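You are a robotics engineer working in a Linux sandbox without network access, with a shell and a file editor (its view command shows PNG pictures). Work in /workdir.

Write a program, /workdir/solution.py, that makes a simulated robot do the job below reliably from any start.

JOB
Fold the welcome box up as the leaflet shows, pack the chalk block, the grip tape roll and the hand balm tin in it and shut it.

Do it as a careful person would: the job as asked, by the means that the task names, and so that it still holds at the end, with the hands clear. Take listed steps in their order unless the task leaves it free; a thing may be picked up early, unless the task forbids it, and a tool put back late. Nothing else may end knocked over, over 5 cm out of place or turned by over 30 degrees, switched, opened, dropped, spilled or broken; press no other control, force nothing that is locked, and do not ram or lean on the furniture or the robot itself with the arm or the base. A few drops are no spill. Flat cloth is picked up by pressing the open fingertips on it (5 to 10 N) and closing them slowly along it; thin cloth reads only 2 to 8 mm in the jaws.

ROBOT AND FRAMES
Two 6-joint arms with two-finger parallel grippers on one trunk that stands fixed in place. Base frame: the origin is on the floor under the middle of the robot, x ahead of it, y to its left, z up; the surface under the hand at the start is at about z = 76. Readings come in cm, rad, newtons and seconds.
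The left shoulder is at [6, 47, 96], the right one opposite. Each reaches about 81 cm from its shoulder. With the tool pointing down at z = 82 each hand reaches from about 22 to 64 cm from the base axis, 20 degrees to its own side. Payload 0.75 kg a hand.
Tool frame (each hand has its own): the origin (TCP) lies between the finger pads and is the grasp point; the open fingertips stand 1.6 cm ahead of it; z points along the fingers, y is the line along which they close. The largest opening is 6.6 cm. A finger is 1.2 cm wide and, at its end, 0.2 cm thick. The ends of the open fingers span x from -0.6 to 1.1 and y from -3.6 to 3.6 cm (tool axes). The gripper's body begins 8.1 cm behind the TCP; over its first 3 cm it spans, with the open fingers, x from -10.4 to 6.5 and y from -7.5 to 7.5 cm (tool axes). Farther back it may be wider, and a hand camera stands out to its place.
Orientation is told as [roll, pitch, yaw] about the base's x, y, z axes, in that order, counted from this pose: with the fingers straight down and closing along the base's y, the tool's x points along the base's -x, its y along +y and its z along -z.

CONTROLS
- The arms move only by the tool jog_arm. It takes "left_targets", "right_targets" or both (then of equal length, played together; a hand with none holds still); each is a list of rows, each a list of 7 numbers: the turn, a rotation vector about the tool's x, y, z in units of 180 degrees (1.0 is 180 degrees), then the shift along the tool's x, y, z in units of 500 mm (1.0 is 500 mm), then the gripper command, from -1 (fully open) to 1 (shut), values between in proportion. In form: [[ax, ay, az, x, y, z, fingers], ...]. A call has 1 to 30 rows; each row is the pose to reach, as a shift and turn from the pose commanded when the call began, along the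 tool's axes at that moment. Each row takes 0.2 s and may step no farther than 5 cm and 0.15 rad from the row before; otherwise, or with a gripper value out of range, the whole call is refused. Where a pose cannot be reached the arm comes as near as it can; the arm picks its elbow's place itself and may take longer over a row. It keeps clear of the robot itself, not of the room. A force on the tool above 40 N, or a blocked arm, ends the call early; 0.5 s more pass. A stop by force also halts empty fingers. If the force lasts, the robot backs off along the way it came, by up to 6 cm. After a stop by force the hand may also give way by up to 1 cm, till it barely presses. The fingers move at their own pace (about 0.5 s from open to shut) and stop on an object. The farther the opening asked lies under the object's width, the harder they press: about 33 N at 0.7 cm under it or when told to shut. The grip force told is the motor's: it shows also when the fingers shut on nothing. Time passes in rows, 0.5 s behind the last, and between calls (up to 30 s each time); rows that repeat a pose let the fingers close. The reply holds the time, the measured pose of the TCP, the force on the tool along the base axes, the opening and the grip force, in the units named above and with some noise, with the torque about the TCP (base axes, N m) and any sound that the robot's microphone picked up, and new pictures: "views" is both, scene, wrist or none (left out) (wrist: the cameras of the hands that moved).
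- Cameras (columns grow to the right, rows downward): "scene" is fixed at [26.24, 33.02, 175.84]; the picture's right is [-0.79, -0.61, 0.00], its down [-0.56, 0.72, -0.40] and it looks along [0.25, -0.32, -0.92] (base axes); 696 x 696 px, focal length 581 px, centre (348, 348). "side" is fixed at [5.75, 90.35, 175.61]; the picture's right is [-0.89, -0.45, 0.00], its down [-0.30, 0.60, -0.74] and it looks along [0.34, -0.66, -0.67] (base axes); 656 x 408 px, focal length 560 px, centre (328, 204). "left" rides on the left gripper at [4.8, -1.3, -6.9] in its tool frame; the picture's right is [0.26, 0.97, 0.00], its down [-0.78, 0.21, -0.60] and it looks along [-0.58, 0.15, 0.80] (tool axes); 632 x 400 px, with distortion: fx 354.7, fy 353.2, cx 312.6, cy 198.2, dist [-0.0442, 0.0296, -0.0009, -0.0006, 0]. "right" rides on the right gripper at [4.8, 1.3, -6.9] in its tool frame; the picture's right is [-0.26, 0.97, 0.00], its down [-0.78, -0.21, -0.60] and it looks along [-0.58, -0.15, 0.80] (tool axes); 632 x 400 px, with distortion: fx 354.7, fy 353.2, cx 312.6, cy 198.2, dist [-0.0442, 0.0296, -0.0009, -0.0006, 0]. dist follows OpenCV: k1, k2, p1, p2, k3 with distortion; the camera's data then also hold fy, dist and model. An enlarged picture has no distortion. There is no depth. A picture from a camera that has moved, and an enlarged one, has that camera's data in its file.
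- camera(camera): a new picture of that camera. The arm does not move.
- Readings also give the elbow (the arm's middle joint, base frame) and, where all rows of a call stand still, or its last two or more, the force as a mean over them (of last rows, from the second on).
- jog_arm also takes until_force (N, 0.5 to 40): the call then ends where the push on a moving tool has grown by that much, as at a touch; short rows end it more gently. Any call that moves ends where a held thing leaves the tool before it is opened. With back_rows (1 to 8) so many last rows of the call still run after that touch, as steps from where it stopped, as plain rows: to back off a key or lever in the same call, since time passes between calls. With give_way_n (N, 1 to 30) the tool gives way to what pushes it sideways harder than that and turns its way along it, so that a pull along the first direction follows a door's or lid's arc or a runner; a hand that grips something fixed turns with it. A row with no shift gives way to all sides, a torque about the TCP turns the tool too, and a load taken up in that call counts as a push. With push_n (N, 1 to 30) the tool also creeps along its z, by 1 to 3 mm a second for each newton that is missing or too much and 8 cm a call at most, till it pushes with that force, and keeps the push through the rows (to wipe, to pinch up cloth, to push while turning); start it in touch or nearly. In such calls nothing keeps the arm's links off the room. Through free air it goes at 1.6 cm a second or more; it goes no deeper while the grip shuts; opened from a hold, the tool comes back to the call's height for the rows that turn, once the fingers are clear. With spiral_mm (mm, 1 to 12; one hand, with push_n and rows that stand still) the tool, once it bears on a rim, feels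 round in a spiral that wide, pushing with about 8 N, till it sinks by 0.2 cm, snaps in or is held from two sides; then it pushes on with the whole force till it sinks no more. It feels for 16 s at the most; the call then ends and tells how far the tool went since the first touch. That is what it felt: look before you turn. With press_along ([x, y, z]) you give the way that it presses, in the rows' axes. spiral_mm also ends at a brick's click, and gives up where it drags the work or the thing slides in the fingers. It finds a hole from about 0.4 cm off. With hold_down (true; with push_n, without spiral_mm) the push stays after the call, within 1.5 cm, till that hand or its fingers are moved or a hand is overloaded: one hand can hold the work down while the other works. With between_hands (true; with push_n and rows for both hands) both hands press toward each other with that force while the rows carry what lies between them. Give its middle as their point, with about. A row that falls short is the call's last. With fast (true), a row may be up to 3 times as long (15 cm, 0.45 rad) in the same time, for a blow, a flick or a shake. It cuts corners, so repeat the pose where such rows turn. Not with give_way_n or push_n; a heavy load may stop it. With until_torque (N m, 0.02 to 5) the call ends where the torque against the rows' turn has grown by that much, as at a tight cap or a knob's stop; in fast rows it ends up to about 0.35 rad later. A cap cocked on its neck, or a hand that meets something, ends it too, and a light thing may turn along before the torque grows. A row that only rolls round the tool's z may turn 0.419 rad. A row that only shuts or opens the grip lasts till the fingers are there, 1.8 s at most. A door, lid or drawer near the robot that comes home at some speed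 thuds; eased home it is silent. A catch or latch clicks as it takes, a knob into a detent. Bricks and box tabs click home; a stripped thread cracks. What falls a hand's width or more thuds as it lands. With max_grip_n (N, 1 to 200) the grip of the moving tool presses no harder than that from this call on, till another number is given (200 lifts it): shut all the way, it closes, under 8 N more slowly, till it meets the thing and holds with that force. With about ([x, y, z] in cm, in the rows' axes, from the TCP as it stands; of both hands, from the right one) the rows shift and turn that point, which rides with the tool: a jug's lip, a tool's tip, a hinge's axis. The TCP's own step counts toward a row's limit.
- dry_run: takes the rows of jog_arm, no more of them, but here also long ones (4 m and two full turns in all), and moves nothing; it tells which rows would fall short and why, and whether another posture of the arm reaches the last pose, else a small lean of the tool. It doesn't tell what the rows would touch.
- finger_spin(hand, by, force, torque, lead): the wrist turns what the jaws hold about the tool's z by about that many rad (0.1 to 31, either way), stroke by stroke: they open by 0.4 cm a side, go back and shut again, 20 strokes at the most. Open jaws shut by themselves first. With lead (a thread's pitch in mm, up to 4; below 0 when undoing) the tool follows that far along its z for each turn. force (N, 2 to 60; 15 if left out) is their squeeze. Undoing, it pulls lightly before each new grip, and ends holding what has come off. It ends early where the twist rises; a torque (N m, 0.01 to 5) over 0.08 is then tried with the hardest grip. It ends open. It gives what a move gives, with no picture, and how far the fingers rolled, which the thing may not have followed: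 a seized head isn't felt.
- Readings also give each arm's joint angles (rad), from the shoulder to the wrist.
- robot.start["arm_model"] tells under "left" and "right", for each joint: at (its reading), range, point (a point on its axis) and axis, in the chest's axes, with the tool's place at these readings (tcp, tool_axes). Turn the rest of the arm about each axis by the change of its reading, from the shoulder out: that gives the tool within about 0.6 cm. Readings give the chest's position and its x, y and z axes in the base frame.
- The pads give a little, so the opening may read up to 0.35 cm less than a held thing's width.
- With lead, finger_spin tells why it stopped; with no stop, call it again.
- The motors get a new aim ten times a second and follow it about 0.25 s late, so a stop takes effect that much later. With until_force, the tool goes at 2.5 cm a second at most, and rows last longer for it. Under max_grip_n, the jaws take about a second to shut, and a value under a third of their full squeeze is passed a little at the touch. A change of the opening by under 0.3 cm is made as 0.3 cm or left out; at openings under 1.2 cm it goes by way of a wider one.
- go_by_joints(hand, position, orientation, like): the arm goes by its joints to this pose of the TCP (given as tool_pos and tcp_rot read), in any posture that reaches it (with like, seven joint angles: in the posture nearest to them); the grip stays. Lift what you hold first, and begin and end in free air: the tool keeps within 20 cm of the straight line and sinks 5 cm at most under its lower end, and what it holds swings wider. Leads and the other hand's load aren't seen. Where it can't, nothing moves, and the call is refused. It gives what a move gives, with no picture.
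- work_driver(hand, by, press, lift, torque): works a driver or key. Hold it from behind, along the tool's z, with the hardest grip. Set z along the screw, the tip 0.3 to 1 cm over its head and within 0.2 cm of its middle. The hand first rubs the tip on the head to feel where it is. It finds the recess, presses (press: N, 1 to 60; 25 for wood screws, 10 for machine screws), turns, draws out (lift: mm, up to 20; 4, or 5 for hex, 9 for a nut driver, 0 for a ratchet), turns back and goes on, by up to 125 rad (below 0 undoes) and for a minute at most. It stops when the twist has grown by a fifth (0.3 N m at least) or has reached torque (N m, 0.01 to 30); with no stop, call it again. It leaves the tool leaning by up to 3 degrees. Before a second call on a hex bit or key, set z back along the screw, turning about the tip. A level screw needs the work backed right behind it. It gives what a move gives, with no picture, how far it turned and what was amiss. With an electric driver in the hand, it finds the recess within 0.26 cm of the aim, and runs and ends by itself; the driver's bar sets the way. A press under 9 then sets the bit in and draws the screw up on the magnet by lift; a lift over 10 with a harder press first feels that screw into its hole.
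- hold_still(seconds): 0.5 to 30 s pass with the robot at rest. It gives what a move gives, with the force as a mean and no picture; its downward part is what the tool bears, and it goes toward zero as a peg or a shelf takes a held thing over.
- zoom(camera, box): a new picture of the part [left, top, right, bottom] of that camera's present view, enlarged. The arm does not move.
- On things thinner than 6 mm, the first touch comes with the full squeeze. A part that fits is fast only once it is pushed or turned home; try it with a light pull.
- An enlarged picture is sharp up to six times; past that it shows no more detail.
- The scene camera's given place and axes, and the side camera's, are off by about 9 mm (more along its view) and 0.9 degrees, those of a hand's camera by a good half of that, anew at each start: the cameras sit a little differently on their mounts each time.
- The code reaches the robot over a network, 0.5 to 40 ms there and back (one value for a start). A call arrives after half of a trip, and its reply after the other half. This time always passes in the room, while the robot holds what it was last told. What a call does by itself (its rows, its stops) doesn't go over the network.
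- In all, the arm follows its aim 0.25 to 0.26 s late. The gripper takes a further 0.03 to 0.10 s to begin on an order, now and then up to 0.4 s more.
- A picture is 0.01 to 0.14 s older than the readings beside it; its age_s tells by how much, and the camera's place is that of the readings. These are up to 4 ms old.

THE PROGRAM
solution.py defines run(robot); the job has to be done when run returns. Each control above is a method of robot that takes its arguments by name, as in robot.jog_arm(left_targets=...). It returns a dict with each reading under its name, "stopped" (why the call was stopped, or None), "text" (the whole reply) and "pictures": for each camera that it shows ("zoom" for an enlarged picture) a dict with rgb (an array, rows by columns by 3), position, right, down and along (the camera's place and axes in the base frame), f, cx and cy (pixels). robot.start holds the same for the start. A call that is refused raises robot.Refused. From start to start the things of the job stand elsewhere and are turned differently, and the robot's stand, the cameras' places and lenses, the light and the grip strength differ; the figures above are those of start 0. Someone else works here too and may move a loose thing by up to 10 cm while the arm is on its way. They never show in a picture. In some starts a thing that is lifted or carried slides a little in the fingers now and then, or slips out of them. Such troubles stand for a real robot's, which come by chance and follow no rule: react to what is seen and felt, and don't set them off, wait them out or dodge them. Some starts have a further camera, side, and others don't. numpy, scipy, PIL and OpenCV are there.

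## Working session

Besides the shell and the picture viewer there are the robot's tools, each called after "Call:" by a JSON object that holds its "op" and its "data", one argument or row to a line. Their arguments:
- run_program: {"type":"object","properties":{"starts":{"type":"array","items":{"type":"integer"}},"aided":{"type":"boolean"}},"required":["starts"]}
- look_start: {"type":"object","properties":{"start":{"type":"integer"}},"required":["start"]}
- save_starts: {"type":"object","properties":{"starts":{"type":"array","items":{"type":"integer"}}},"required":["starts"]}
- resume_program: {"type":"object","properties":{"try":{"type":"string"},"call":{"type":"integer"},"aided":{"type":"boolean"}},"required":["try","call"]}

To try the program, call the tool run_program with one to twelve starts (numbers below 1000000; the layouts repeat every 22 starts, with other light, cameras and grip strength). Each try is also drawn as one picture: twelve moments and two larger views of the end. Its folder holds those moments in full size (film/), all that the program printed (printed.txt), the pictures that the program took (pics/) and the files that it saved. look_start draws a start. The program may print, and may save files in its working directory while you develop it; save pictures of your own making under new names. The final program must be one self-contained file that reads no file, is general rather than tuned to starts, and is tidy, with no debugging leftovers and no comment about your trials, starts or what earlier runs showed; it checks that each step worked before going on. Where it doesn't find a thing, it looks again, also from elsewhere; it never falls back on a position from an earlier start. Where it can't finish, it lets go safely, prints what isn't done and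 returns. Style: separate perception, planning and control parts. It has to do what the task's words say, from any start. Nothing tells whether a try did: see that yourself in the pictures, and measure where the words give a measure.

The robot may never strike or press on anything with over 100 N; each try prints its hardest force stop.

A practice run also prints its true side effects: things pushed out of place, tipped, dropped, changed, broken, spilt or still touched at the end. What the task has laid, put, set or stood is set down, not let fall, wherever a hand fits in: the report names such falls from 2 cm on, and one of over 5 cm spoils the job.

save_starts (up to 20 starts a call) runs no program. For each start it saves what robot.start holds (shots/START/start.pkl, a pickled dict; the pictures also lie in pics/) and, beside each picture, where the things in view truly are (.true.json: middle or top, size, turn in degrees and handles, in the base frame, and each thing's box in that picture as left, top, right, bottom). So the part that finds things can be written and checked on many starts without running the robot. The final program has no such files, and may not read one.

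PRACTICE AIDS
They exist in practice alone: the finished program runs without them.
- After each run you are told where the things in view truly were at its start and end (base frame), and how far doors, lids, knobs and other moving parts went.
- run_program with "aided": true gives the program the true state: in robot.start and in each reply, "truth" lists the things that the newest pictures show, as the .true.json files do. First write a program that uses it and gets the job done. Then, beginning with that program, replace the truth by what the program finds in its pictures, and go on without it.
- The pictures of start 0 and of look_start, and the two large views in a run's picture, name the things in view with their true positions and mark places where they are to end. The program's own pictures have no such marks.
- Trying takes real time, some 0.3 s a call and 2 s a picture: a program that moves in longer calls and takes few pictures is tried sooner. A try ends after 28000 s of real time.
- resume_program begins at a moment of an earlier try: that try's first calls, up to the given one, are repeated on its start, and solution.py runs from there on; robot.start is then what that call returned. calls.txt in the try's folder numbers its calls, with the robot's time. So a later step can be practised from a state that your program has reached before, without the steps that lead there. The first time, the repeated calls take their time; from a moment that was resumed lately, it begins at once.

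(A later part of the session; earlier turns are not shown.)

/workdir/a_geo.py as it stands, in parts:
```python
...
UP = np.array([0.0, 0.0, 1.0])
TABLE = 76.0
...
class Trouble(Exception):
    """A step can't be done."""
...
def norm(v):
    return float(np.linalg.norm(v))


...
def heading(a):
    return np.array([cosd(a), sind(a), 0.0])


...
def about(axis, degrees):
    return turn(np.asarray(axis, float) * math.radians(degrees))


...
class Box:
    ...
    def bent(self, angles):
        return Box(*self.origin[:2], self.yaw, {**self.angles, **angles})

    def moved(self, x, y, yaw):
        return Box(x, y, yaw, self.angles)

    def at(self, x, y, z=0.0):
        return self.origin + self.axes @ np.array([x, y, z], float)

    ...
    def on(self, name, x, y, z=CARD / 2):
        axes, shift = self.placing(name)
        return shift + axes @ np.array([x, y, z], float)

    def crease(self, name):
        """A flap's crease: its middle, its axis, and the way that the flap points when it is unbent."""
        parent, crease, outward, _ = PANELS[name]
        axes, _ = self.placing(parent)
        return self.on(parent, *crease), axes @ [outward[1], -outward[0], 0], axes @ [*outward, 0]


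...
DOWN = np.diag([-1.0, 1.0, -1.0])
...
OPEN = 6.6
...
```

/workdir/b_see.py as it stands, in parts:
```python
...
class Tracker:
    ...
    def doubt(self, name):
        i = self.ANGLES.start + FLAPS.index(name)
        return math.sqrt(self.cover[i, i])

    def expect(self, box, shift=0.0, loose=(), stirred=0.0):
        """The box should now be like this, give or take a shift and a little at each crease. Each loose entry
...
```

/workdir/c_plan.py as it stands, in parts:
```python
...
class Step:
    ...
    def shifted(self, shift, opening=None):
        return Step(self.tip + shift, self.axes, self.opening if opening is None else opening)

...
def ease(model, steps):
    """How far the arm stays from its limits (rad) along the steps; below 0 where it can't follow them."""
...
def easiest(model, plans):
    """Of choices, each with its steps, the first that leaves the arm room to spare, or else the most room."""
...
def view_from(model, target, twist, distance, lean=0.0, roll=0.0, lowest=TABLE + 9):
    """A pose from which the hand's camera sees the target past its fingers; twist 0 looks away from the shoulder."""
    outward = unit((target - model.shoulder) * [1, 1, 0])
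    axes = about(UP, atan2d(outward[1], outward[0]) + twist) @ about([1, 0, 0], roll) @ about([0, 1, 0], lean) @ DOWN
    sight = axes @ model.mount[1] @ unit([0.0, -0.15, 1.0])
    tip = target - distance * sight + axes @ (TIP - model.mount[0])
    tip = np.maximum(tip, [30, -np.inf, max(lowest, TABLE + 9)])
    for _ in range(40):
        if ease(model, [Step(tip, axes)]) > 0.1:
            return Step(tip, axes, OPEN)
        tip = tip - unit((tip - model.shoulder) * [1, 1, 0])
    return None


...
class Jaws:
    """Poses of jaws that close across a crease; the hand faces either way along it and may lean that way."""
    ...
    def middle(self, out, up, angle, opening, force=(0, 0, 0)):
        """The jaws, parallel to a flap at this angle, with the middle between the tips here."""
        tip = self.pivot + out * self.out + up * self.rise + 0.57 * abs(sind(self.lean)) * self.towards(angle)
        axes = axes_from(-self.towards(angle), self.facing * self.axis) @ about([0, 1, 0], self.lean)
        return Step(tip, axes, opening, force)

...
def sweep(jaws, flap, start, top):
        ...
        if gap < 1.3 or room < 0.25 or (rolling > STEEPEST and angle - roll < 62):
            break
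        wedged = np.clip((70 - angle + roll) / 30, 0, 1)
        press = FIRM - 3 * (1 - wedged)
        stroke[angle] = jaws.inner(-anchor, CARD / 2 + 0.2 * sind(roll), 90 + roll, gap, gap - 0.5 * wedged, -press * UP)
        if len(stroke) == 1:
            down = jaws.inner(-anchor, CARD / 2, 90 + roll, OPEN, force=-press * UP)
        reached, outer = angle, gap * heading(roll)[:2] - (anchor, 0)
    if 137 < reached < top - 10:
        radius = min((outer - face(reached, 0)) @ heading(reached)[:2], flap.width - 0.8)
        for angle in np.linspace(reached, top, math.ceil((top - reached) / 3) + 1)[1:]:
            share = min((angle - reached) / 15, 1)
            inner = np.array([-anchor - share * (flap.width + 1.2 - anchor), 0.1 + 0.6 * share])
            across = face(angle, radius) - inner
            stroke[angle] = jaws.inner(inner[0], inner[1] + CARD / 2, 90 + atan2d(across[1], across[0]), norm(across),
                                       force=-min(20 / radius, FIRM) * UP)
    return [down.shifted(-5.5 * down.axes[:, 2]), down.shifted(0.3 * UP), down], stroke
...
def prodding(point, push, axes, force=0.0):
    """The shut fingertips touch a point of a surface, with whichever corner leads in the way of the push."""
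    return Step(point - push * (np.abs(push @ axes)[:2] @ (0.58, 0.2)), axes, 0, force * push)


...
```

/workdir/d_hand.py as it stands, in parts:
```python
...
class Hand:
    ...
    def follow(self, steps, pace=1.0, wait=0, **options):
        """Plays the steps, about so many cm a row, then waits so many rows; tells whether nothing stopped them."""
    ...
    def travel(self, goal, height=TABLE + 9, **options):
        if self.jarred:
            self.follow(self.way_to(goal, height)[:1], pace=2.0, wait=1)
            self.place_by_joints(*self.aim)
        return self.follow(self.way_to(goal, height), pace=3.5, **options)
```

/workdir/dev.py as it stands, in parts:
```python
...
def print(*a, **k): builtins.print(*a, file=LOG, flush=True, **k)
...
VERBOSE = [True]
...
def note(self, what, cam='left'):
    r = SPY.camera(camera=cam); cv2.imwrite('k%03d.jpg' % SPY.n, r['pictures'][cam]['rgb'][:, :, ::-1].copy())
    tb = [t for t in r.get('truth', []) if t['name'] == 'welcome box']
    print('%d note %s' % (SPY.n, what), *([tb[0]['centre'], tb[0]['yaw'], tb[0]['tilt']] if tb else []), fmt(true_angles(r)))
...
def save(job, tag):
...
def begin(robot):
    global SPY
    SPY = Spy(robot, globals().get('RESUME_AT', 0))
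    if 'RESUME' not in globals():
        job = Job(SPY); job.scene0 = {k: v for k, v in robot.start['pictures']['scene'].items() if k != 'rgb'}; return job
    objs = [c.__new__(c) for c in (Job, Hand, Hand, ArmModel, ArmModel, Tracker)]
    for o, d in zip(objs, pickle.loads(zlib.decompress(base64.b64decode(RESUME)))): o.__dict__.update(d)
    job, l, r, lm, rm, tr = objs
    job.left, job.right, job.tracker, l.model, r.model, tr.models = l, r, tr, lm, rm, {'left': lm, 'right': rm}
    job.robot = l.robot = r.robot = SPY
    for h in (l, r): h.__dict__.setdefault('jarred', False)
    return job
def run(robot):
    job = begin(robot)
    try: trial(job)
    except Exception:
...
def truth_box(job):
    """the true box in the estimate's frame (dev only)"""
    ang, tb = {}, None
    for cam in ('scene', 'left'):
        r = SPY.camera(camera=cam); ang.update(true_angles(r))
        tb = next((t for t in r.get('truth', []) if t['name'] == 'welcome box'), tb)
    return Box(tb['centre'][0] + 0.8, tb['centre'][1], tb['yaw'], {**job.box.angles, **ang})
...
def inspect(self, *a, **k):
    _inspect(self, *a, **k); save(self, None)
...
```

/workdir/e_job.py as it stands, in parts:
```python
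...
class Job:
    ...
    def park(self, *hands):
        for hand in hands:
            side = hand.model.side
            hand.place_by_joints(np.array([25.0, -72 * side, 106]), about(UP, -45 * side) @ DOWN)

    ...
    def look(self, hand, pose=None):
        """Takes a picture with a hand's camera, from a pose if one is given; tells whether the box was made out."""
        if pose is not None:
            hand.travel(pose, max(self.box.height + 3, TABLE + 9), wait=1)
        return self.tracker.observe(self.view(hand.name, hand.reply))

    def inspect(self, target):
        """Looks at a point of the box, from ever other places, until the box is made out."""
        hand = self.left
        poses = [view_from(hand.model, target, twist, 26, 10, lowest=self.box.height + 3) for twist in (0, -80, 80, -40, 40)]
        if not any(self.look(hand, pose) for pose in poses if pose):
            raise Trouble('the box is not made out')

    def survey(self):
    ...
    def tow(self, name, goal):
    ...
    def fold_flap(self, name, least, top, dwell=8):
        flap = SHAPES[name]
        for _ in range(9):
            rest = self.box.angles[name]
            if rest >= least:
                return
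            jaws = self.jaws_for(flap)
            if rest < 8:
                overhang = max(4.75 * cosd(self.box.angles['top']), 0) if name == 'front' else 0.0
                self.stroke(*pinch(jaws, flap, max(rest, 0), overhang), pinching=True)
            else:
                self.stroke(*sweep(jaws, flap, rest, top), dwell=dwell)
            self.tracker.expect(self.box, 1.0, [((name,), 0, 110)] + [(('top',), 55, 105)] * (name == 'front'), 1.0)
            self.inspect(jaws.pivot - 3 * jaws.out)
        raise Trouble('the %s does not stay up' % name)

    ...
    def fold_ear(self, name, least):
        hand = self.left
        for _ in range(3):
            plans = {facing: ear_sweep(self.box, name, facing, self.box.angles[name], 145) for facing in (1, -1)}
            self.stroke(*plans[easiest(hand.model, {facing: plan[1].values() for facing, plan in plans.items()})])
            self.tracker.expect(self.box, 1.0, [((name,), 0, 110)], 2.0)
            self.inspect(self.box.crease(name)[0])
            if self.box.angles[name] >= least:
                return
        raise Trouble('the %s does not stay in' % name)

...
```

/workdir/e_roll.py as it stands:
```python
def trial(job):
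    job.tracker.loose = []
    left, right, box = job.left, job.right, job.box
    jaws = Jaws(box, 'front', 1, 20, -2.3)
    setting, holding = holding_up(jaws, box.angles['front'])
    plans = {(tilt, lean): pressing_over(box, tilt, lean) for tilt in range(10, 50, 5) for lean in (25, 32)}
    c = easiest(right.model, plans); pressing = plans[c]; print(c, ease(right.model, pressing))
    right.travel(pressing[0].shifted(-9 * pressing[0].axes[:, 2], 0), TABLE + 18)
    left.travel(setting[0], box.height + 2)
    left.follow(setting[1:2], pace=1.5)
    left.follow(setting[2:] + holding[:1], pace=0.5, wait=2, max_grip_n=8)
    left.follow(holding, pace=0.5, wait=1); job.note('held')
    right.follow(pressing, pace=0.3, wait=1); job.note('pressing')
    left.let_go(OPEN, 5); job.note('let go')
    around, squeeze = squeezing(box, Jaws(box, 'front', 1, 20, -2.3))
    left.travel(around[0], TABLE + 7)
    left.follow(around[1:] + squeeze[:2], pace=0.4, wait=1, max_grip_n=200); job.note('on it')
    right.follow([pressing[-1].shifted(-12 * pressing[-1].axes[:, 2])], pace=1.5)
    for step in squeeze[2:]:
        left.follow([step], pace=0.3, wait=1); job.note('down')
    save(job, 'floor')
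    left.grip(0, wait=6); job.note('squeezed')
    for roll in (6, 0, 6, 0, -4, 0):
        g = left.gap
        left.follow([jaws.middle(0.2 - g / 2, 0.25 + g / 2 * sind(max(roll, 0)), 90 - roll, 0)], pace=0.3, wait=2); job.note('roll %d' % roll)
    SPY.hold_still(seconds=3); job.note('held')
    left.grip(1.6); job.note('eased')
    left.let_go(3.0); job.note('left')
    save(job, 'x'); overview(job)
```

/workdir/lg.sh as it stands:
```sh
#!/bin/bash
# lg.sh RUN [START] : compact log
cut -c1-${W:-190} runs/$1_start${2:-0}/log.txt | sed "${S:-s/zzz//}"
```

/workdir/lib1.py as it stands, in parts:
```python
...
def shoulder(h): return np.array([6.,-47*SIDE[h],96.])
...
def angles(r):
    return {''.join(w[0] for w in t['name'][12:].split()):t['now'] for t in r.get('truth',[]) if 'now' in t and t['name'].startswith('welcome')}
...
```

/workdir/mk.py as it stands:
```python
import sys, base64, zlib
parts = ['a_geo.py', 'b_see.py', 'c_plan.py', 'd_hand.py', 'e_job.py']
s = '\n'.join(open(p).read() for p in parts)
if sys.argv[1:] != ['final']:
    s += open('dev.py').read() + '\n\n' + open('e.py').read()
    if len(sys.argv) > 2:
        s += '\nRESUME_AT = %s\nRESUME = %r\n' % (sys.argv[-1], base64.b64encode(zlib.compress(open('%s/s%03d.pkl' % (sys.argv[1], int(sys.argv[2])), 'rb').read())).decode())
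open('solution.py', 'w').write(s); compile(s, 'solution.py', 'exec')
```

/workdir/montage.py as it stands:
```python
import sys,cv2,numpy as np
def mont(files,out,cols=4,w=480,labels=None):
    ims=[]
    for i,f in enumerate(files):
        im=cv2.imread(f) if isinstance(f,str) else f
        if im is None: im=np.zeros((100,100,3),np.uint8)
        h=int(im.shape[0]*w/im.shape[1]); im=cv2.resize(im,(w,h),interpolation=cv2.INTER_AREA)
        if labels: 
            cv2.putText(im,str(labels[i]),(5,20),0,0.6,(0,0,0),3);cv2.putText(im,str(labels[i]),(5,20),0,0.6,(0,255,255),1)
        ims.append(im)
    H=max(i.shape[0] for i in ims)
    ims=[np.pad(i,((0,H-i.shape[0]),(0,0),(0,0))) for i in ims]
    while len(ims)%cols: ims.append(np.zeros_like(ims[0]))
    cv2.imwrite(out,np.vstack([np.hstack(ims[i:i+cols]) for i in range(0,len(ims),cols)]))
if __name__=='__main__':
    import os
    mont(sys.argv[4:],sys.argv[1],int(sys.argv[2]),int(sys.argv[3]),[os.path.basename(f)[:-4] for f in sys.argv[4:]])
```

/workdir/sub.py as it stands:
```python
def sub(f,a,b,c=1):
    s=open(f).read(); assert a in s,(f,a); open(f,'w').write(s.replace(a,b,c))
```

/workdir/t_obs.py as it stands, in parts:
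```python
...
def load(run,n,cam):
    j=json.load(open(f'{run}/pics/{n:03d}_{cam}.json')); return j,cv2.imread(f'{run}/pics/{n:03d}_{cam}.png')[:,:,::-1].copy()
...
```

Call:
{"op": "resume_program", "data": {
  "try": "054_start0",
  "call": 363,
  "aided": true
}}

```text
start 0: the program ran to its end; ended at 1231 s after 141 calls; force stops 3, the hardest at 40 N; side effects: none; picture: runs/055_start0/film.png
truly, at the start (base frame, cm): welcome box middle [43.4, 12.1, 76.1], turned -54.0 degrees; chalk block middle [54.4, -19.2, 78.3], turned 165.0 degrees; welcome box inside top [43.6, 12.2, 76.3], turned -54.0 degrees; grip tape roll middle [45.9, -16.3, 78.1], turned 161.0 degrees; hand balm tin middle [37.3, -13.4, 78.1], turned 161.0 degrees; welcome box left front ear middle [29.4, 15.1, 76.1], turned to -0.0 degrees (shut 90.0, open 0.0); welcome box inner wall middle [31.9, 3.6, 76.1], turned to 0.0 degrees (shut 90.0, open 0.0); welcome box wall top middle [33.9, 5.1, 76.1], turned to 0.0 degrees (shut 90.0, open 0.0); goods board middle [45.9, -16.3, 76.4], turned 161.0 degrees; welcome box front wall middle [35.9, 6.6, 76.1], turned to -0.0 degrees (shut 90.0, open 0.0); welcome box right front ear middle [42.1, -2.3, 76.1], turned to -0.0 degrees (shut 90.0, open 0.0); welcome box left side middle [37.0, 20.8, 76.1], turned to 0.0 degrees (shut 90.0, open 0.0); table box left latch middle [58.7, -32.7, 87.9], turned to 148.0 degrees (shut 0.0, open 150.0); welcome box right side middle [49.8, 3.4, 76.1], turned to -0.0 degrees (shut 90.0, open 0.0); welcome box left back ear middle [44.5, 26.3, 76.1], turned to 0.0 degrees (shut 90.0, open 0.0); welcome box back wall middle [51.0, 17.6, 76.1], turned to -0.0 degrees (shut 90.0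, open 0.0)
truly, at the end (base frame, cm): welcome box middle [41.3, 19.7, 76.2], turned 7.0 degrees; chalk block middle [54.4, -19.2, 78.3], turned 165.0 degrees; welcome box inside top [41.3, 19.9, 76.3], turned 7.0 degrees; grip tape roll middle [45.9, -16.3, 78.1], turned 161.0 degrees; hand balm tin middle [37.3, -13.4, 78.1], turned 161.0 degrees; welcome box left lid wing middle [30.7, 37.0, 77.7], turned to 79.2 degrees (shut 90.0, open 0.0); welcome box lid flap middle [38.2, 45.3, 77.6], turned to 56.5 degrees (shut 90.0, open 0.0); welcome box lid middle [39.1, 37.7, 76.2], turned to 0.0 degrees (shut 90.0, open 0.0); welcome box right lid wing middle [47.4, 39.0, 77.8], turned to 85.7 degrees (shut 90.0, open 0.0); welcome box left back ear middle [34.0, 26.5, 78.3], turned to 71.2 degrees (shut 90.0, open 0.0); welcome box back wall middle [40.2, 29.0, 76.2], turned to -0.0 degrees (shut 90.0, open 0.0); welcome box right back ear middle [46.7, 28.1, 78.3], turned to 71.0 degrees (shut 90.0, open 0.0); welcome box left side middle [32.7, 18.7, 78.3], turned to 88.8 degrees (shut 90.0, open 0.0); welcome box right side middle [49.9, 20.8, 78.3], turned to 88.8 degrees (shut 90.0, open 0.0); teal t-shirt middle [34.8, -63.5, 79.0], its own corners (two of the hem, then the upper outer ends) [[27.1, -61.5, 76.2], [33.7, -66.4, 76.5], [33.6, -72.1, 76.1], [29.3, -54.6, 76.1]], the middle of its top edge [44.7, -66.0, 76.9], 18% lying open; welcome box wall top middle [42.1, 12.9, 80.5], turned to 84.3 degrees (shut 90.0, open 0.0)
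truly, parts that move: welcome box left front ear turns from 90 (shut) to 0 (open) degrees: -0 at the start, -0 to 103.9 on the way, 89.5 at the end; welcome box inner wall turns from 90 (shut) to 0 (open) degrees: 0 at the start, -0.4 to 104.6 on the way, 94.7 at the end; welcome box wall top turns from 90 (shut) to 0 (open) degrees: 0 at the start, 0 to 98.6 on the way, 84.3 at the end; welcome box front wall turns from 90 (shut) to 0 (open) degrees: -0 at the start, -0 to 90.6 on the way, 89.3 at the end; welcome box right front ear turns from 90 (shut) to 0 (open) degrees: -0 at the start, -0 to 102.6 on the way, 89.5 at the end; welcome box left side turns from 90 (shut) to 0 (open) degrees: 0 at the start, 0 to 90.4 on the way, 88.8 at the end; table box left latch turns from 0 (shut) to 150 (open) degrees: 148 at the start, 148 to 148 on the way, 148 at the end; welcome box right side turns from 90 (shut) to 0 (open) degrees: -0 at the start, -0 to 90.4 on the way, 88.8 at the end
```

```bash
cd /workdir && W=260 S='s/[rl][bf]e=[0-9?]* *//g;s/\(top\|inner\|front\|[lr]s\)=[0-9?]* *//g' ./lg.sh 055
```

```text
368 t915 see left ok [202 205] [40.4 22.1  5.3] | true [39.7, 22.2] 5.0  
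373 note bent to 57 [39.1, 22.1, 76.2] 5.0 0 rw=11 
378 t943 see left ok [74 74] [39.5 21.9  5.4] rw=10 | true [38.7, 22.0] 5.0  rw=11 
384 note bent to 82 [38.7, 22.0, 76.2] 5.0 0 rw=87 
386 note dwelt [38.7, 22.0, 76.2] 5.0 0 rw=91 
  >> 387 stopped in row 1 (left hand): the held thing left the tool; the commanded pose is now the measured one
393 t977 see left ok [76 76] [39.  21.7  7.4] rw=53 | true [38.2, 21.8] 7.0  rw=53 
399 note bent to 146 [38.3, 21.8, 76.2] 7.0 0 rw=145 
401 note dwelt [38.3, 21.8, 76.2] 7.0 0 rw=145 
406 t1012 see left ok [77 77] [38.7 21.5  8.1] rw=86 | true [37.9, 21.6] 8.0  rw=86 
== SAVED 406 rw
  >> 408 stopped in row 10 (left hand): the force on the tool passed its limit at 40 N (the readings are from after the stop); the commanded pose is now the measured one
409 note bent to 57 [38.2, 21.6, 76.2] 8.0 0 rw=86 
415 t1027 see left ok [173 176] [38.9 21.5  7.9] lw=2? rw=86 | true [38.2, 21.6] 8.0  rw=86 
  >> 417 stopped in row 11 (left hand): the force on the tool passed its limit at 40 N (the readings are from after the stop); the commanded pose is now the measured one
418 note bent to 56 [38.6, 21.6, 76.2] 8.0 0 rw=86 
424 t1043 see left ok [172 174] [39.3 21.5  7.6] lw=17? rw=86 | true [38.6, 21.6] 8.0  rw=86 
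430 note bent to 95 [38.5, 21.5, 76.2] 8.0 0 rw=86 
432 note dwelt [38.5, 21.5, 76.2] 8.0 0 rw=86 
437 t1074 see left ok [169 170] [39.6 21.5  7.3] lw=11? rw=86 | true [38.9, 21.5] 8.0  rw=86 
443 note bent to 86 [38.9, 21.5, 76.2] 8.0 0 rw=86 
445 note dwelt [38.9, 21.5, 76.2] 8.0 0 rw=86 
450 t1106 see left ok [166 167] [39.8 21.4  7. ] lw=-4? rw=86 | true [39.2, 21.5] 7.0  rw=86 
  >> 452 stopped in row 10 (left hand): the force on the tool passed its limit at 40 N (the readings are from after the stop); the commanded pose is now the measured one
453 note bent to 57 [39.4, 21.5, 76.2] 7.0 0 rw=86 
459 t1122 see left ok [170 172] [40.1 21.5  7. ] rw=86 | true [39.4, 21.5] 7.0  rw=86 
464 note bent to 58 [40.2, 21.5, 76.2] 7.0 0 lw=60 rw=86 
469 t1150 see left ok [188 190] [40.9 21.5  6.9] lw=23 rw=86 | true [40.2, 21.6] 7.0  lw=21 rw=86 
475 note bent to 146 [40.2, 21.6, 76.2] 7.0 0 lw=133 rw=86 
477 note dwelt [40.3, 21.6, 76.2] 7.0 0 lw=134 rw=86 
482 t1185 see left ok [183 189] [41.7 21.5  6.7] lw=80 rw=86 | true [41.0, 21.5] 7.0  lw=79 rw=86 
== SAVED 482 lw
487 note bent to 57 [41.1, 20.8, 76.2] 7.0 0 flap=57 rw=86 lw=79 
492 t1211 see left ok [105 105] [41.9 20.1  6.9] flap=28 lw=80 rw=86 | true [41.1, 20.2] 7.0  lw=79 flap=26 rw=86 
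498 note bent to 115 [41.2, 20.2, 76.1] 7.0 0 flap=109 rw=86 lw=79 
503 t1231 see left ok [140 141] [42.  19.7  6.7] flap=58 lw=81 rw=86 | true [41.3, 19.7] 7.0  lw=79 flap=56 rw=86 
== SAVED 503 flap
504 over  lw=79 flap=56 rw=86 
```

```bash
cd /workdir && R=runs/055_start0; python3 montage.py v/a.jpg 3 520 $R/k373.jpg $R/k409.jpg $R/k424.jpg $R/k482.jpg $R/k503.jpg $R/k504.jpg; python3 - <<'E'
import pickle,numpy as np
np.set_printoptions(precision=2,suppress=True,linewidth=200)
L=pickle.load(open('/workdir/runs/055_start0/log.pkl','rb'))
for i,l in enumerate(L):
    if abs(l[3][2])>5 or np.linalg.norm(l[6])>30: print(i,l[3],l[6],l[4][0])
E
```

```text
3 [ -3.73  -0.34 -15.  ] [16.8, -0.3, 15.0] [45.08 41.34 77.11]
4 [ -3.73  -0.34 -15.  ] [13.3, 0.2, 14.3] [45.08 41.34 77.11]
5 [ -3.73  -0.34 -15.  ] [3.4, -0.5, 7.9] [43.18 41.77 78.26]
12 [  0.   0. -15.] [10.3, -2.0, 17.2] [45.02 41.37 77.49]
13 [  0.     0.   -14.91] [4.4, 3.9, 26.5] [42.48 41.78 77.45]
14 [  0.     0.   -14.91] [7.1, 2.1, 25.9] [42.48 41.78 77.45]
22 [  0.     0.   -14.08] [4.1, 0.3, 17.2] [42.76 41.36 77.81]
23 [  0.   0. -12.] [9.0, -0.9, 10.0] [41.47 41.51 78.65]
24 [  0.   0. -12.] [-10.5, 7.1, 26.6] [40.73 41.5  77.44]
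43 [  0.   0. -15.] [-15.4, 2.1, 31.7] [27.23 39.45 77.37]
44 [  0.     0.   -13.73] [-16.9, 1.4, 28.6] [30.72 39.49 78.59]
45 [  0.     0.   -13.73] [-16.4, 2.2, 27.9] [30.72 39.49 78.59]
52 [  0.   0. -15.] [-11.8, 3.8, 30.1] [27.55 39.48 77.35]
53 [  0.     0.   -14.64] [-17.7, 1.6, 31.9] [30.96 39.51 78.61]
54 [  0.     0.   -14.64] [-16.4, 2.0, 32.0] [30.96 39.51 78.61]
66 [  3.72   0.45 -15.  ] [-16.9, -0.5, 29.7] [29.07 39.59 77.31]
67 [  3.72   0.45 -15.  ] [-16.6, -0.7, 33.7] [29.07 39.59 77.31]
68 [  3.72   0.45 -15.  ] [-22.0, 0.6, 32.8] [31.91 39.7  78.7 ]
75 [  0.   0. -15.] [-15.5, 5.2, 31.9] [29.12 39.6  77.28]
76 [  0.     0.   -13.04] [-17.9, 2.8, 29.4] [32.45 39.62 78.5 ]
77 [  0.   0. -12.] [-22.1, 0.6, 31.3] [33.54 39.87 77.76]
83 [  0.44  -3.72 -14.99] [-13.0, 10.1, 29.2] [37.72 45.51 76.71]
84 [  0.44  -3.72 -14.99] [-9.5, 11.7, 32.7] [37.72 45.51 76.71]
85 [  0.44  -3.72 -14.99] [-12.7, 14.8, 31.9] [38.49 43.42 78.19]
92 [  0.   0. -15.] [-17.0, 2.2, 30.2] [37.79 44.95 76.79]
93 [  0.    0.  -12.4] [-14.5, 6.9, 26.9] [38.68 42.89 78.11]
94 [  0.   0. -12.] [-15.1, 7.7, 28.1] [38.81 42.32 77.99]
```

View /workdir/v/a.jpg

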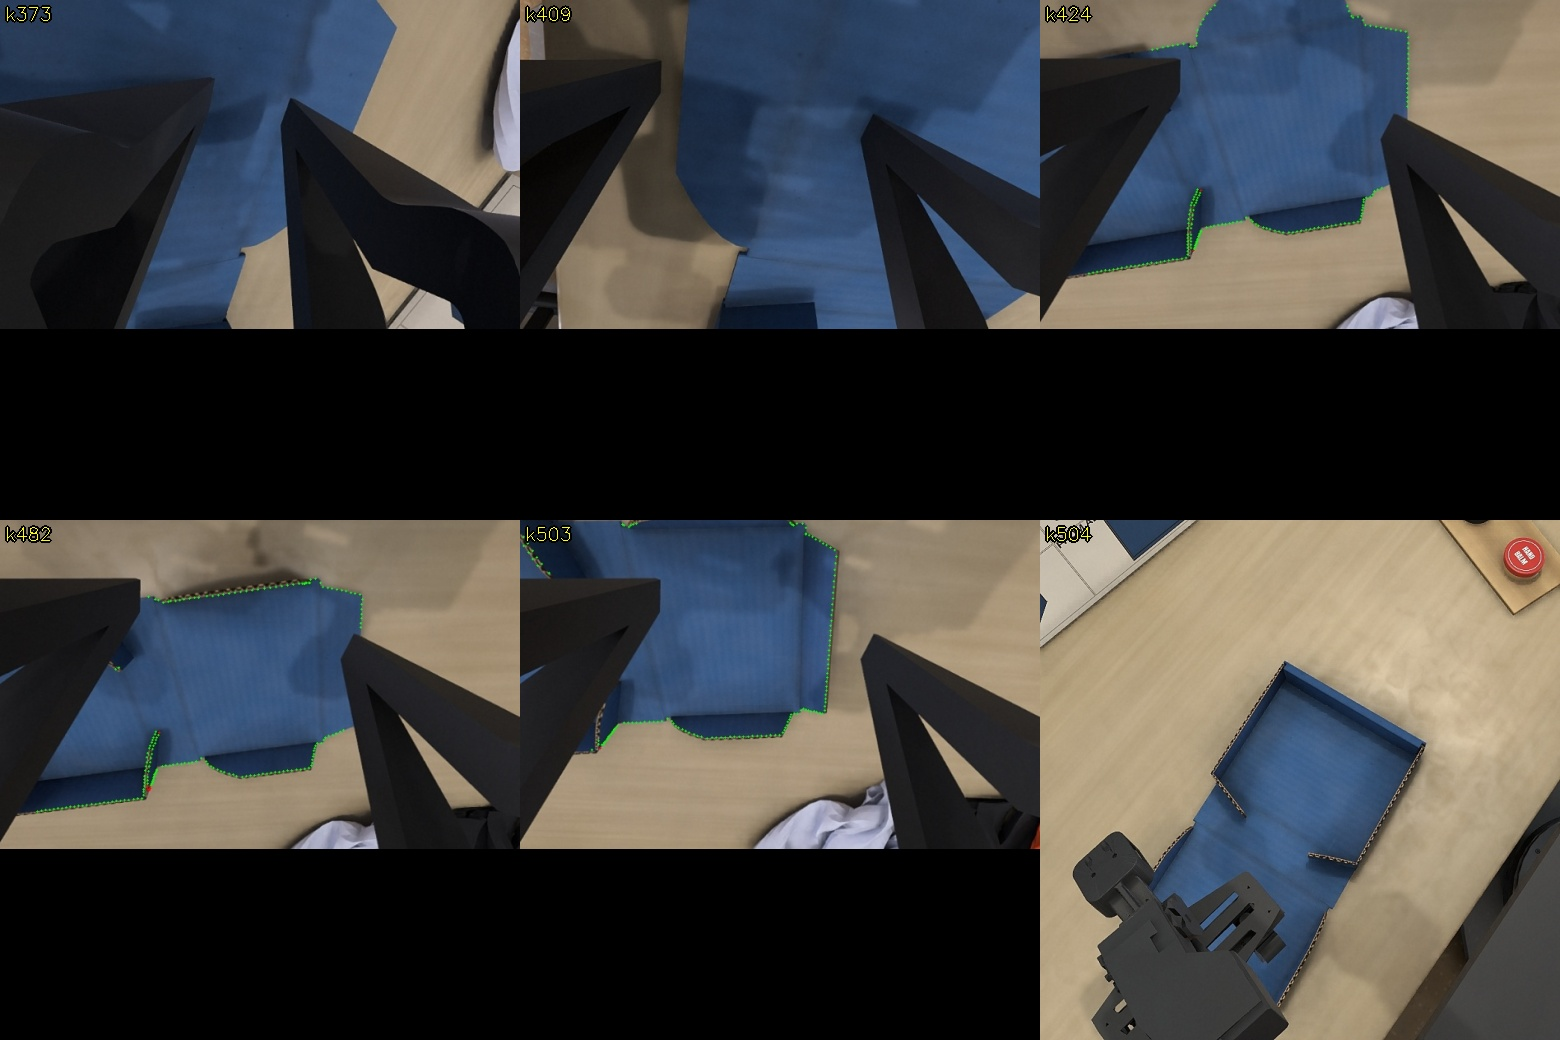

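```bash
cd /workdir
python3 - <<'E'
from sub import sub
sub('c_plan.py','if 137 < reached < top - 10:','if 137 < reached < top - 2:')
open('c_plan.py','a').write('''

def from_the_front(box, tilt, lean):
    """The right hand's axes when it points into the box over the front wall, closing along that wall."""
    return box.axes @ about([1, 0, 0], tilt) @ about([0, 1, 0], -lean) @ about(UP, 90) @ DOWN


def pinning(box, tilt, lean):
    """Shut fingertips press on the top of the front wall."""
    point, axes = box.at(2, -6.8, 4.62), from_the_front(box, tilt, lean)
    return [prodding(point + 0.4 * UP, -UP, axes), prodding(point, -UP, axes, 12)]


def lifting(box, facing, lean):
    """The outer finger gets under the tuck flap and carries it up and forward, and the lid with it."""
    steps = []
    for back in (0, 5, 10, 20, 30, 40, 50, 60, 70, 80):
        raised = box.bent({'back': back, 'lid': 0.45 * back})
        jaws = Jaws(box, 'flap', facing, lean)
        tip = raised.on('flap', 0, 26.1, 0) - jaws.pivot
        angle = 52 + back / 4
        outer = np.array([tip @ jaws.out, tip[2]]) + OPEN / 2 * heading(angle + 90)[:2]
        steps.append(jaws.middle(*outer, angle, OPEN))
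    start = steps[0].shifted(0.8 * jaws.out)
    return [start.shifted(-6 * start.axes[:, 2]), start], steps
''')
E
cat > e.py <<'E'
def trial(job):
    VERBOSE[0] = False
    left, right = job.left, job.right
    job.fold_flap('left wing', 87, 156); job.fold_flap('right wing', 87, 156); save(job, 'wings')
    VERBOSE[0] = True
    box = job.box
    plans = {(t, l): pinning(box, t, l) for t in range(25, 55, 5) for l in (10, 20, 30)}
    c = easiest(right.model, plans); pin = plans[c]; print(c, ease(right.model, pin))
    plans = {(f, l): lifting(box, f, l) for l in (0, -15, 15) for f in (1, -1)}
    c = easiest(left.model, {k: p[0] + p[1] for k, p in plans.items()}); setting, lift = plans[c]; print(c, ease(left.model, lift))
    left.travel(setting[0], box.height + 4)
    right.travel(pin[0].shifted(-9 * pin[0].axes[:, 2], 0), TABLE + 18)
    right.follow(pin[:1], pace=1.5); right.follow(pin[1:], wait=2); job.note('pinned', 'right')
    left.follow(setting[1:] + lift[:1], pace=0.7, wait=1); job.note('under')
    for i in (3, 5, 7, 9):
        left.follow(lift[i - 1 - (i == 3):i + 1], pace=1.0, wait=1); job.note('lift %d' % i, 'side')
    SPY.hold_still(seconds=5)
    left.follow(lift[-2:2:-1], pace=1.0, wait=1); job.note('back', 'side')
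    left.follow([lift[3].shifted(-6 * lift[3].axes[:, 2] + 4 * UP)], pace=1.5); job.note('off', 'side')
    right.follow([pin[0], pin[0].shifted(-9 * pin[0].axes[:, 2])], pace=1.5)
    job.tracker.expect(truth_box(job), 0.5, stirred=2.0); job.inspect(job.box.at(0, 5, 4))
E
python3 mk.py runs/055_start0 503 504
```

```text
(no output)
```

Call:
{"op": "resume_program", "data": {
  "try": "055_start0",
  "call": 504,
  "aided": true
}}

```text
start 0: the program ran to its end; ended at 1512 s after 114 calls; force stops 4, the hardest at 40 N; side effects: none; picture: runs/056_start0/film.png
truly, at the start (base frame, cm): welcome box middle [43.4, 12.1, 76.1], turned -54.0 degrees; chalk block middle [54.4, -19.2, 78.3], turned 165.0 degrees; welcome box inside top [43.6, 12.2, 76.3], turned -54.0 degrees; grip tape roll middle [45.9, -16.3, 78.1], turned 161.0 degrees; hand balm tin middle [37.3, -13.4, 78.1], turned 161.0 degrees; welcome box left front ear middle [29.4, 15.1, 76.1], turned to -0.0 degrees (shut 90.0, open 0.0); welcome box inner wall middle [31.9, 3.6, 76.1], turned to 0.0 degrees (shut 90.0, open 0.0); welcome box wall top middle [33.9, 5.1, 76.1], turned to 0.0 degrees (shut 90.0, open 0.0); goods board middle [45.9, -16.3, 76.4], turned 161.0 degrees; welcome box front wall middle [35.9, 6.6, 76.1], turned to -0.0 degrees (shut 90.0, open 0.0); welcome box right front ear middle [42.1, -2.3, 76.1], turned to -0.0 degrees (shut 90.0, open 0.0); welcome box left side middle [37.0, 20.8, 76.1], turned to 0.0 degrees (shut 90.0, open 0.0); table box left latch middle [58.7, -32.7, 87.9], turned to 148.0 degrees (shut 0.0, open 150.0); welcome box right side middle [49.8, 3.4, 76.1], turned to -0.0 degrees (shut 90.0, open 0.0); welcome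 box left back ear middle [44.5, 26.3, 76.1], turned to 0.0 degrees (shut 90.0, open 0.0); welcome box back wall middle [51.0, 17.6, 76.1], turned to -0.0 degrees (shut 90.0, open 0.0)
truly, at the end (base frame, cm): welcome box middle [39.7, 19.0, 76.2], turned 9.0 degrees; chalk block middle [54.4, -19.2, 78.3], turned 165.0 degrees; welcome box inside top [39.7, 19.2, 76.3], turned 9.0 degrees; grip tape roll middle [45.9, -16.3, 78.1], turned 161.0 degrees; hand balm tin middle [37.3, -13.4, 78.1], turned 161.0 degrees; welcome box left lid wing middle [27.2, 35.7, 76.2], turned to 0.0 degrees (shut 90.0, open 0.0); welcome box left back ear middle [32.3, 25.6, 78.3], turned to 71.2 degrees (shut 90.0, open 0.0); welcome box lid middle [37.0, 37.0, 76.1], turned to 0.0 degrees (shut 90.0, open 0.0); welcome box lid flap middle [35.7, 45.2, 76.2], turned to 0.0 degrees (shut 90.0, open 0.0); welcome box back wall middle [38.3, 28.3, 76.2], turned to -0.0 degrees (shut 90.0, open 0.0); welcome box right lid wing middle [45.3, 38.5, 77.8], turned to 82.4 degrees (shut 90.0, open 0.0); welcome box right back ear middle [44.9, 27.5, 78.3], turned to 71.0 degrees (shut 90.0, open 0.0); welcome box left side middle [31.1, 17.7, 78.3], turned to 88.8 degrees (shut 90.0, open 0.0); teal t-shirt middle [34.8, -63.5, 79.0], its own corners (two of the hem, then the upper outer ends) [[27.1, -61.5, 76.2], [33.7, -66.4, 76.5], [33.6, -72.1, 76.1], [29.3, -54.6, 76.1]], the middle of its top edge [44.7, -66.0, 76.9], 18% lying open; welcome box right side middle [48.3, 20.3, 78.3], turned to 88.8 degrees (shut 90.0, open 0.0); welcome box wall top middle [40.8, 12.3, 80.5], turned to 84.3 degrees (shut 90.0, open 0.0)
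truly, parts that move: welcome box left front ear turns from 90 (shut) to 0 (open) degrees: -0 at the start, -0 to 89.5 on the way, 89.5 at the end; welcome box inner wall turns from 90 (shut) to 0 (open) degrees: 0 at the start, 0 to 95.3 on the way, 94.7 at the end; welcome box wall top turns from 90 (shut) to 0 (open) degrees: 0 at the start, 0 to 84.3 on the way, 84.3 at the end; welcome box front wall turns from 90 (shut) to 0 (open) degrees: -0 at the start, -0 to 89.3 on the way, 89.3 at the end; welcome box right front ear turns from 90 (shut) to 0 (open) degrees: -0 at the start, -0 to 89.5 on the way, 89.5 at the end; welcome box left side turns from 90 (shut) to 0 (open) degrees: 0 at the start, 0 to 88.8 on the way, 88.8 at the end; table box left latch turns from 0 (shut) to 150 (open) degrees: 148 at the start, 148 to 148 on the way, 148 at the end; welcome box right side turns from 90 (shut) to 0 (open) degrees: -0 at the start, -0 to 88.9 on the way, 88.8 at the end
```

```bash
cd /workdir && W=260 S='s/[rl][bf]e=[0-9?]* *//g;s/\(front\|[lr]s\)=[0-9?]* *//g' ./lg.sh 056
```

```text
510 note bent to 156 [39.6, 19.2, 76.2] 9.0 0 rw=82 inner=95 
512 note dwelt [39.6, 19.2, 76.2] 9.0 0 rw=82 inner=95 
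517 t1267 see left ok [149 180] [40.3 19.2  8.9] top=85? inner=95? flap=58 lw=-5? rw=84 | true [39.6, 19.2] 9.0  rw=82 top=84
522 note bent to 57 [39.6, 19.2, 76.2] 9.0 0 rw=82 inner=95
527 t1294 see left ok [166 190] [40.2 19.2  8.9] top=85? inner=95? flap=57 lw=11? rw=83 | true [39.6, 19.2] 9.0  rw=82 top=84
533 note bent to 87 [39.6, 19.2, 76.2] 9.0 0 rw=82 inner=95
535 note dwelt [39.6, 19.2, 76.2] 9.0 0 rw=82 inner=95
540 t1326 see left ok [163 186] [40.3 19.1  8.9] top=86? inner=95? flap=57 lw=9? rw=83 | true [39.6, 19.2] 9.0  rw=82 top=84
546 note bent to 84 [39.6, 19.2, 76.2] 9.0 0 rw=82 inner=95
548 note dwelt [39.6, 19.2, 76.2] 9.0 0 rw=82 inner=95
553 t1357 see left ok [164 188] [40.2 19.1  8.9] top=86? inner=95? flap=57 lw=12? rw=83 | true [39.6, 19.2] 9.0  rw=82 top=84
559 note bent to 87 [39.6, 19.2, 76.2] 9.0 0 rw=82 inner=95
561 note dwelt [39.6, 19.2, 76.2] 9.0 0 rw=82 inner=95
566 t1388 see left ok [165 190] [40.2 19.1  8.9] top=86? inner=95? flap=56 lw=12? rw=82 | true [39.6, 19.2] 9.0  rw=82 top=84
572 note bent to 87 [39.6, 19.1, 76.2] 9.0 0 rw=82 inner=95
574 note dwelt [39.6, 19.1, 76.2] 9.0 0 rw=82 inner=95
579 t1418 see left ok [162 187] [40.3 19.1  8.6] top=87? inner=94? flap=56 lw=11? rw=82 | true [39.7, 19.1] 9.0  rw=82 top=84
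585 note bent to 87 [39.7, 19.1, 76.2] 9.0 0 rw=82 inner=95
587 note dwelt [39.7, 19.1, 76.2] 9.0 0 rw=82 inner=95
592 t1449 see left ok [162 189] [40.3 19.1  8.5] top=87? inner=94? flap=55 lw=11? rw=82 | true [39.7, 19.1] 9.0  rw=82 top=84
598 note bent to 82 [39.7, 19.1, 76.2] 9.0 0 rw=82 inner=95
600 note dwelt [39.7, 19.1, 76.2] 9.0 0 rw=82 inner=95
605 t1480 see left ok [168 192] [40.4 19.1  8.5] top=87? inner=94? flap=54 lw=9? rw=82 | true [39.7, 19.1] 9.0  rw=82 top=84
611 note bent to 83 [39.7, 19.0, 76.2] 9.0 0 rw=82 inner=95
613 note dwelt [39.7, 19.0, 76.2] 9.0 0 rw=82 inner=95
618 t1512 see left ok [163 188] [40.4 19.   8.3] top=87? inner=94? flap=53 lw=8? rw=82 | true [39.7, 19.0] 9.0  rw=82 top=84
Traceback (most recent call last):
  File "solution.py", line 1312, in run
    try: trial(job)
         ~~~~~^^^^^
  File "solution.py", line 1345, in trial
    job.fold_flap('left wing', 87, 156); job.fold_flap('right wing', 87, 156); save(job, 'wings')
    ~~~~~~~~~~~~~^^^^^^^^^^^^^^^^^^^^^^
  File "solution.py", line 1178, in fold_flap
    raise Trouble('the %s does not stay up' % name)
<run_path>.Trouble: the left wing does not stay up
```

```bash
cd /workdir
python3 - <<'E'
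from sub import sub
sub('c_plan.py','''    tip = np.maximum(tip, [30, -np.inf, max(lowest, TABLE + 9)])
''','''    if tip[0] < 26:
        return None
    tip = np.maximum(tip, [30, -np.inf, max(lowest, TABLE + 9)])
''')
sub('e_job.py','''    def inspect(self, target):
        """Looks at a point of the box, from ever other places, until the box is made out."""
        hand = self.left
        poses = [view_from(hand.model, target, twist, 26, 10, lowest=self.box.height + 3) for twist in (0, -80, 80, -40, 40)]
        if not any(self.look(hand, pose) for pose in poses if pose):
            raise Trouble('the box is not made out')
''','''    def inspect(self, target, *names):
        """Looks at a point of the box, from ever other places, until the box and these creases are made out."""
        hand, seen = self.left, False
        for twist in (0, -80, 80, -40, 40, -120):
            pose = view_from(hand.model, target, twist, 26, 10, lowest=self.box.height + 3)
            seen |= bool(pose) and self.look(hand, pose)
            if seen and all(self.tracker.doubt(name) < 2 for name in names):
                return
        if not seen:
            raise Trouble('the box is not made out')
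''')
sub('e_job.py',"self.inspect(jaws.pivot - 3 * jaws.out)","self.inspect(jaws.pivot - 3 * jaws.out, name)")
sub('e_job.py',"self.inspect(self.box.crease(name)[0])","self.inspect(self.box.crease(name)[0], name)")
sub('dev.py','''    for h in (l, r): h.__dict__.setdefault('jarred', False)
''','''    for h in (l, r): h.__dict__.setdefault('jarred', False)
    t = truth_box(job); off = {k: round(v - job.box.angles[k]) for k, v in t.angles.items() if abs(v - job.box.angles[k]) > 6}
    print('resume off', t.origin - job.box.origin, round(t.yaw - job.box.yaw), off)
    if not globals().get('LAX') and (off or norm(t.origin - job.box.origin) > 1): raise SystemExit('diverged')
''')
E
python3 - <<'E'
s=open('/workdir/e.py').read()
s=s.replace('''    job.fold_flap('left wing', 87, 156); job.fold_flap('right wing', 87, 156); save(job, 'wings')
''','''    job.tracker.loose = []
    job.park(job.right)
    job.tracker.expect(job.box.bent({'front': 89.5, 'top': 85, 'inner': 95, 'left side': 89, 'right side': 89, 'left front ear': 90, 'right front ear': 90}), 0.5, stirred=2.0)
    job.inspect(job.box.at(0, 8))
    job.tow('left side', job.box.moved(42, 21, -12))
    job.fold_flap('left wing', 86, 154); job.fold_flap('right wing', 86, 154)
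    job.fold_flap('flap', 55, 120, dwell=0); save(job, 'wings')
''')
open('/workdir/e.py','w').write('LAX = True\n'+s)
E
python3 mk.py runs/054_start0 362 363
```

```text
(no output)
```

Call:
{"op": "resume_program", "data": {
  "try": "054_start0",
  "call": 363,
  "aided": true
}}

```text
start 0: the program ran to its end; ended at 1287 s after 152 calls; force stops 0; side effects: none; picture: runs/057_start0/film.png
truly, at the start (base frame, cm): welcome box middle [43.4, 12.1, 76.1], turned -54.0 degrees; chalk block middle [54.4, -19.2, 78.3], turned 165.0 degrees; welcome box inside top [43.6, 12.2, 76.3], turned -54.0 degrees; grip tape roll middle [45.9, -16.3, 78.1], turned 161.0 degrees; hand balm tin middle [37.3, -13.4, 78.1], turned 161.0 degrees; welcome box left front ear middle [29.4, 15.1, 76.1], turned to -0.0 degrees (shut 90.0, open 0.0); welcome box inner wall middle [31.9, 3.6, 76.1], turned to 0.0 degrees (shut 90.0, open 0.0); welcome box wall top middle [33.9, 5.1, 76.1], turned to 0.0 degrees (shut 90.0, open 0.0); goods board middle [45.9, -16.3, 76.4], turned 161.0 degrees; welcome box front wall middle [35.9, 6.6, 76.1], turned to -0.0 degrees (shut 90.0, open 0.0); welcome box right front ear middle [42.1, -2.3, 76.1], turned to -0.0 degrees (shut 90.0, open 0.0); welcome box left side middle [37.0, 20.8, 76.1], turned to 0.0 degrees (shut 90.0, open 0.0); table box left latch middle [58.7, -32.7, 87.9], turned to 148.0 degrees (shut 0.0, open 150.0); welcome box right side middle [49.8, 3.4, 76.1], turned to -0.0 degrees (shut 90.0, open 0.0); welcome box left back ear middle [44.5, 26.3, 76.1], turned to 0.0 degrees (shut 90.0, open 0.0); welcome box back wall middle [51.0, 17.6, 76.1], turned to -0.0 degrees (shut 90.0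, open 0.0)
truly, at the end (base frame, cm): welcome box middle [41.2, 18.7, 76.2], turned -16.0 degrees; chalk block middle [54.4, -19.2, 78.3], turned 165.0 degrees; welcome box inside top [41.2, 18.8, 76.3], turned -16.0 degrees; grip tape roll middle [45.9, -16.3, 78.1], turned 161.0 degrees; hand balm tin middle [37.3, -13.4, 78.1], turned 161.0 degrees; welcome box wall top middle [39.3, 12.0, 80.5], turned to 84.7 degrees (shut 90.0, open 0.0); welcome box front wall middle [39.2, 11.7, 78.3], turned to 89.3 degrees (shut 90.0, open 0.0); welcome box inner wall middle [39.4, 12.4, 78.4], turned to 94.3 degrees (shut 90.0, open 0.0); welcome box left front ear middle [33.5, 13.7, 78.4], turned to 89.5 degrees (shut 90.0, open 0.0); welcome box left back ear middle [37.1, 27.7, 78.4], turned to 71.2 degrees (shut 90.0, open 0.0); welcome box left side middle [32.8, 21.0, 78.4], turned to 88.8 degrees (shut 90.0, open 0.0); welcome box right side middle [49.5, 16.3, 78.4], turned to 88.8 degrees (shut 90.0, open 0.0); welcome box right back ear middle [49.4, 24.2, 78.4], turned to 71.1 degrees (shut 90.0, open 0.0); welcome box back wall middle [43.7, 27.6, 76.2], turned to -1.7 degrees (shut 90.0, open 0.0); welcome box left lid wing middle [38.4, 38.5, 78.0], turned to 93.9 degrees (shut 90.0, open 0.0); welcome box lid middle [46.2, 36.1, 76.4], turned to 3.1 degrees (shut 90.0, open 0.0)
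truly, parts that move: welcome box left front ear turns from 90 (shut) to 0 (open) degrees: -0 at the start, -0 to 90.9 on the way, 89.5 at the end; welcome box inner wall turns from 90 (shut) to 0 (open) degrees: 0 at the start, 0 to 95.3 on the way, 94.3 at the end; welcome box wall top turns from 90 (shut) to 0 (open) degrees: 0 at the start, 0 to 84.7 on the way, 84.7 at the end; welcome box front wall turns from 90 (shut) to 0 (open) degrees: -0 at the start, -0 to 90.6 on the way, 89.3 at the end; welcome box right front ear turns from 90 (shut) to 0 (open) degrees: -0 at the start, -0 to 90.9 on the way, 89.5 at the end; welcome box left side turns from 90 (shut) to 0 (open) degrees: 0 at the start, 0 to 89 on the way, 88.8 at the end; table box left latch turns from 0 (shut) to 150 (open) degrees: 148 at the start, 148 to 148 on the way, 148 at the end; welcome box right side turns from 90 (shut) to 0 (open) degrees: -0 at the start, -0 to 88.9 on the way, 88.8 at the end
```

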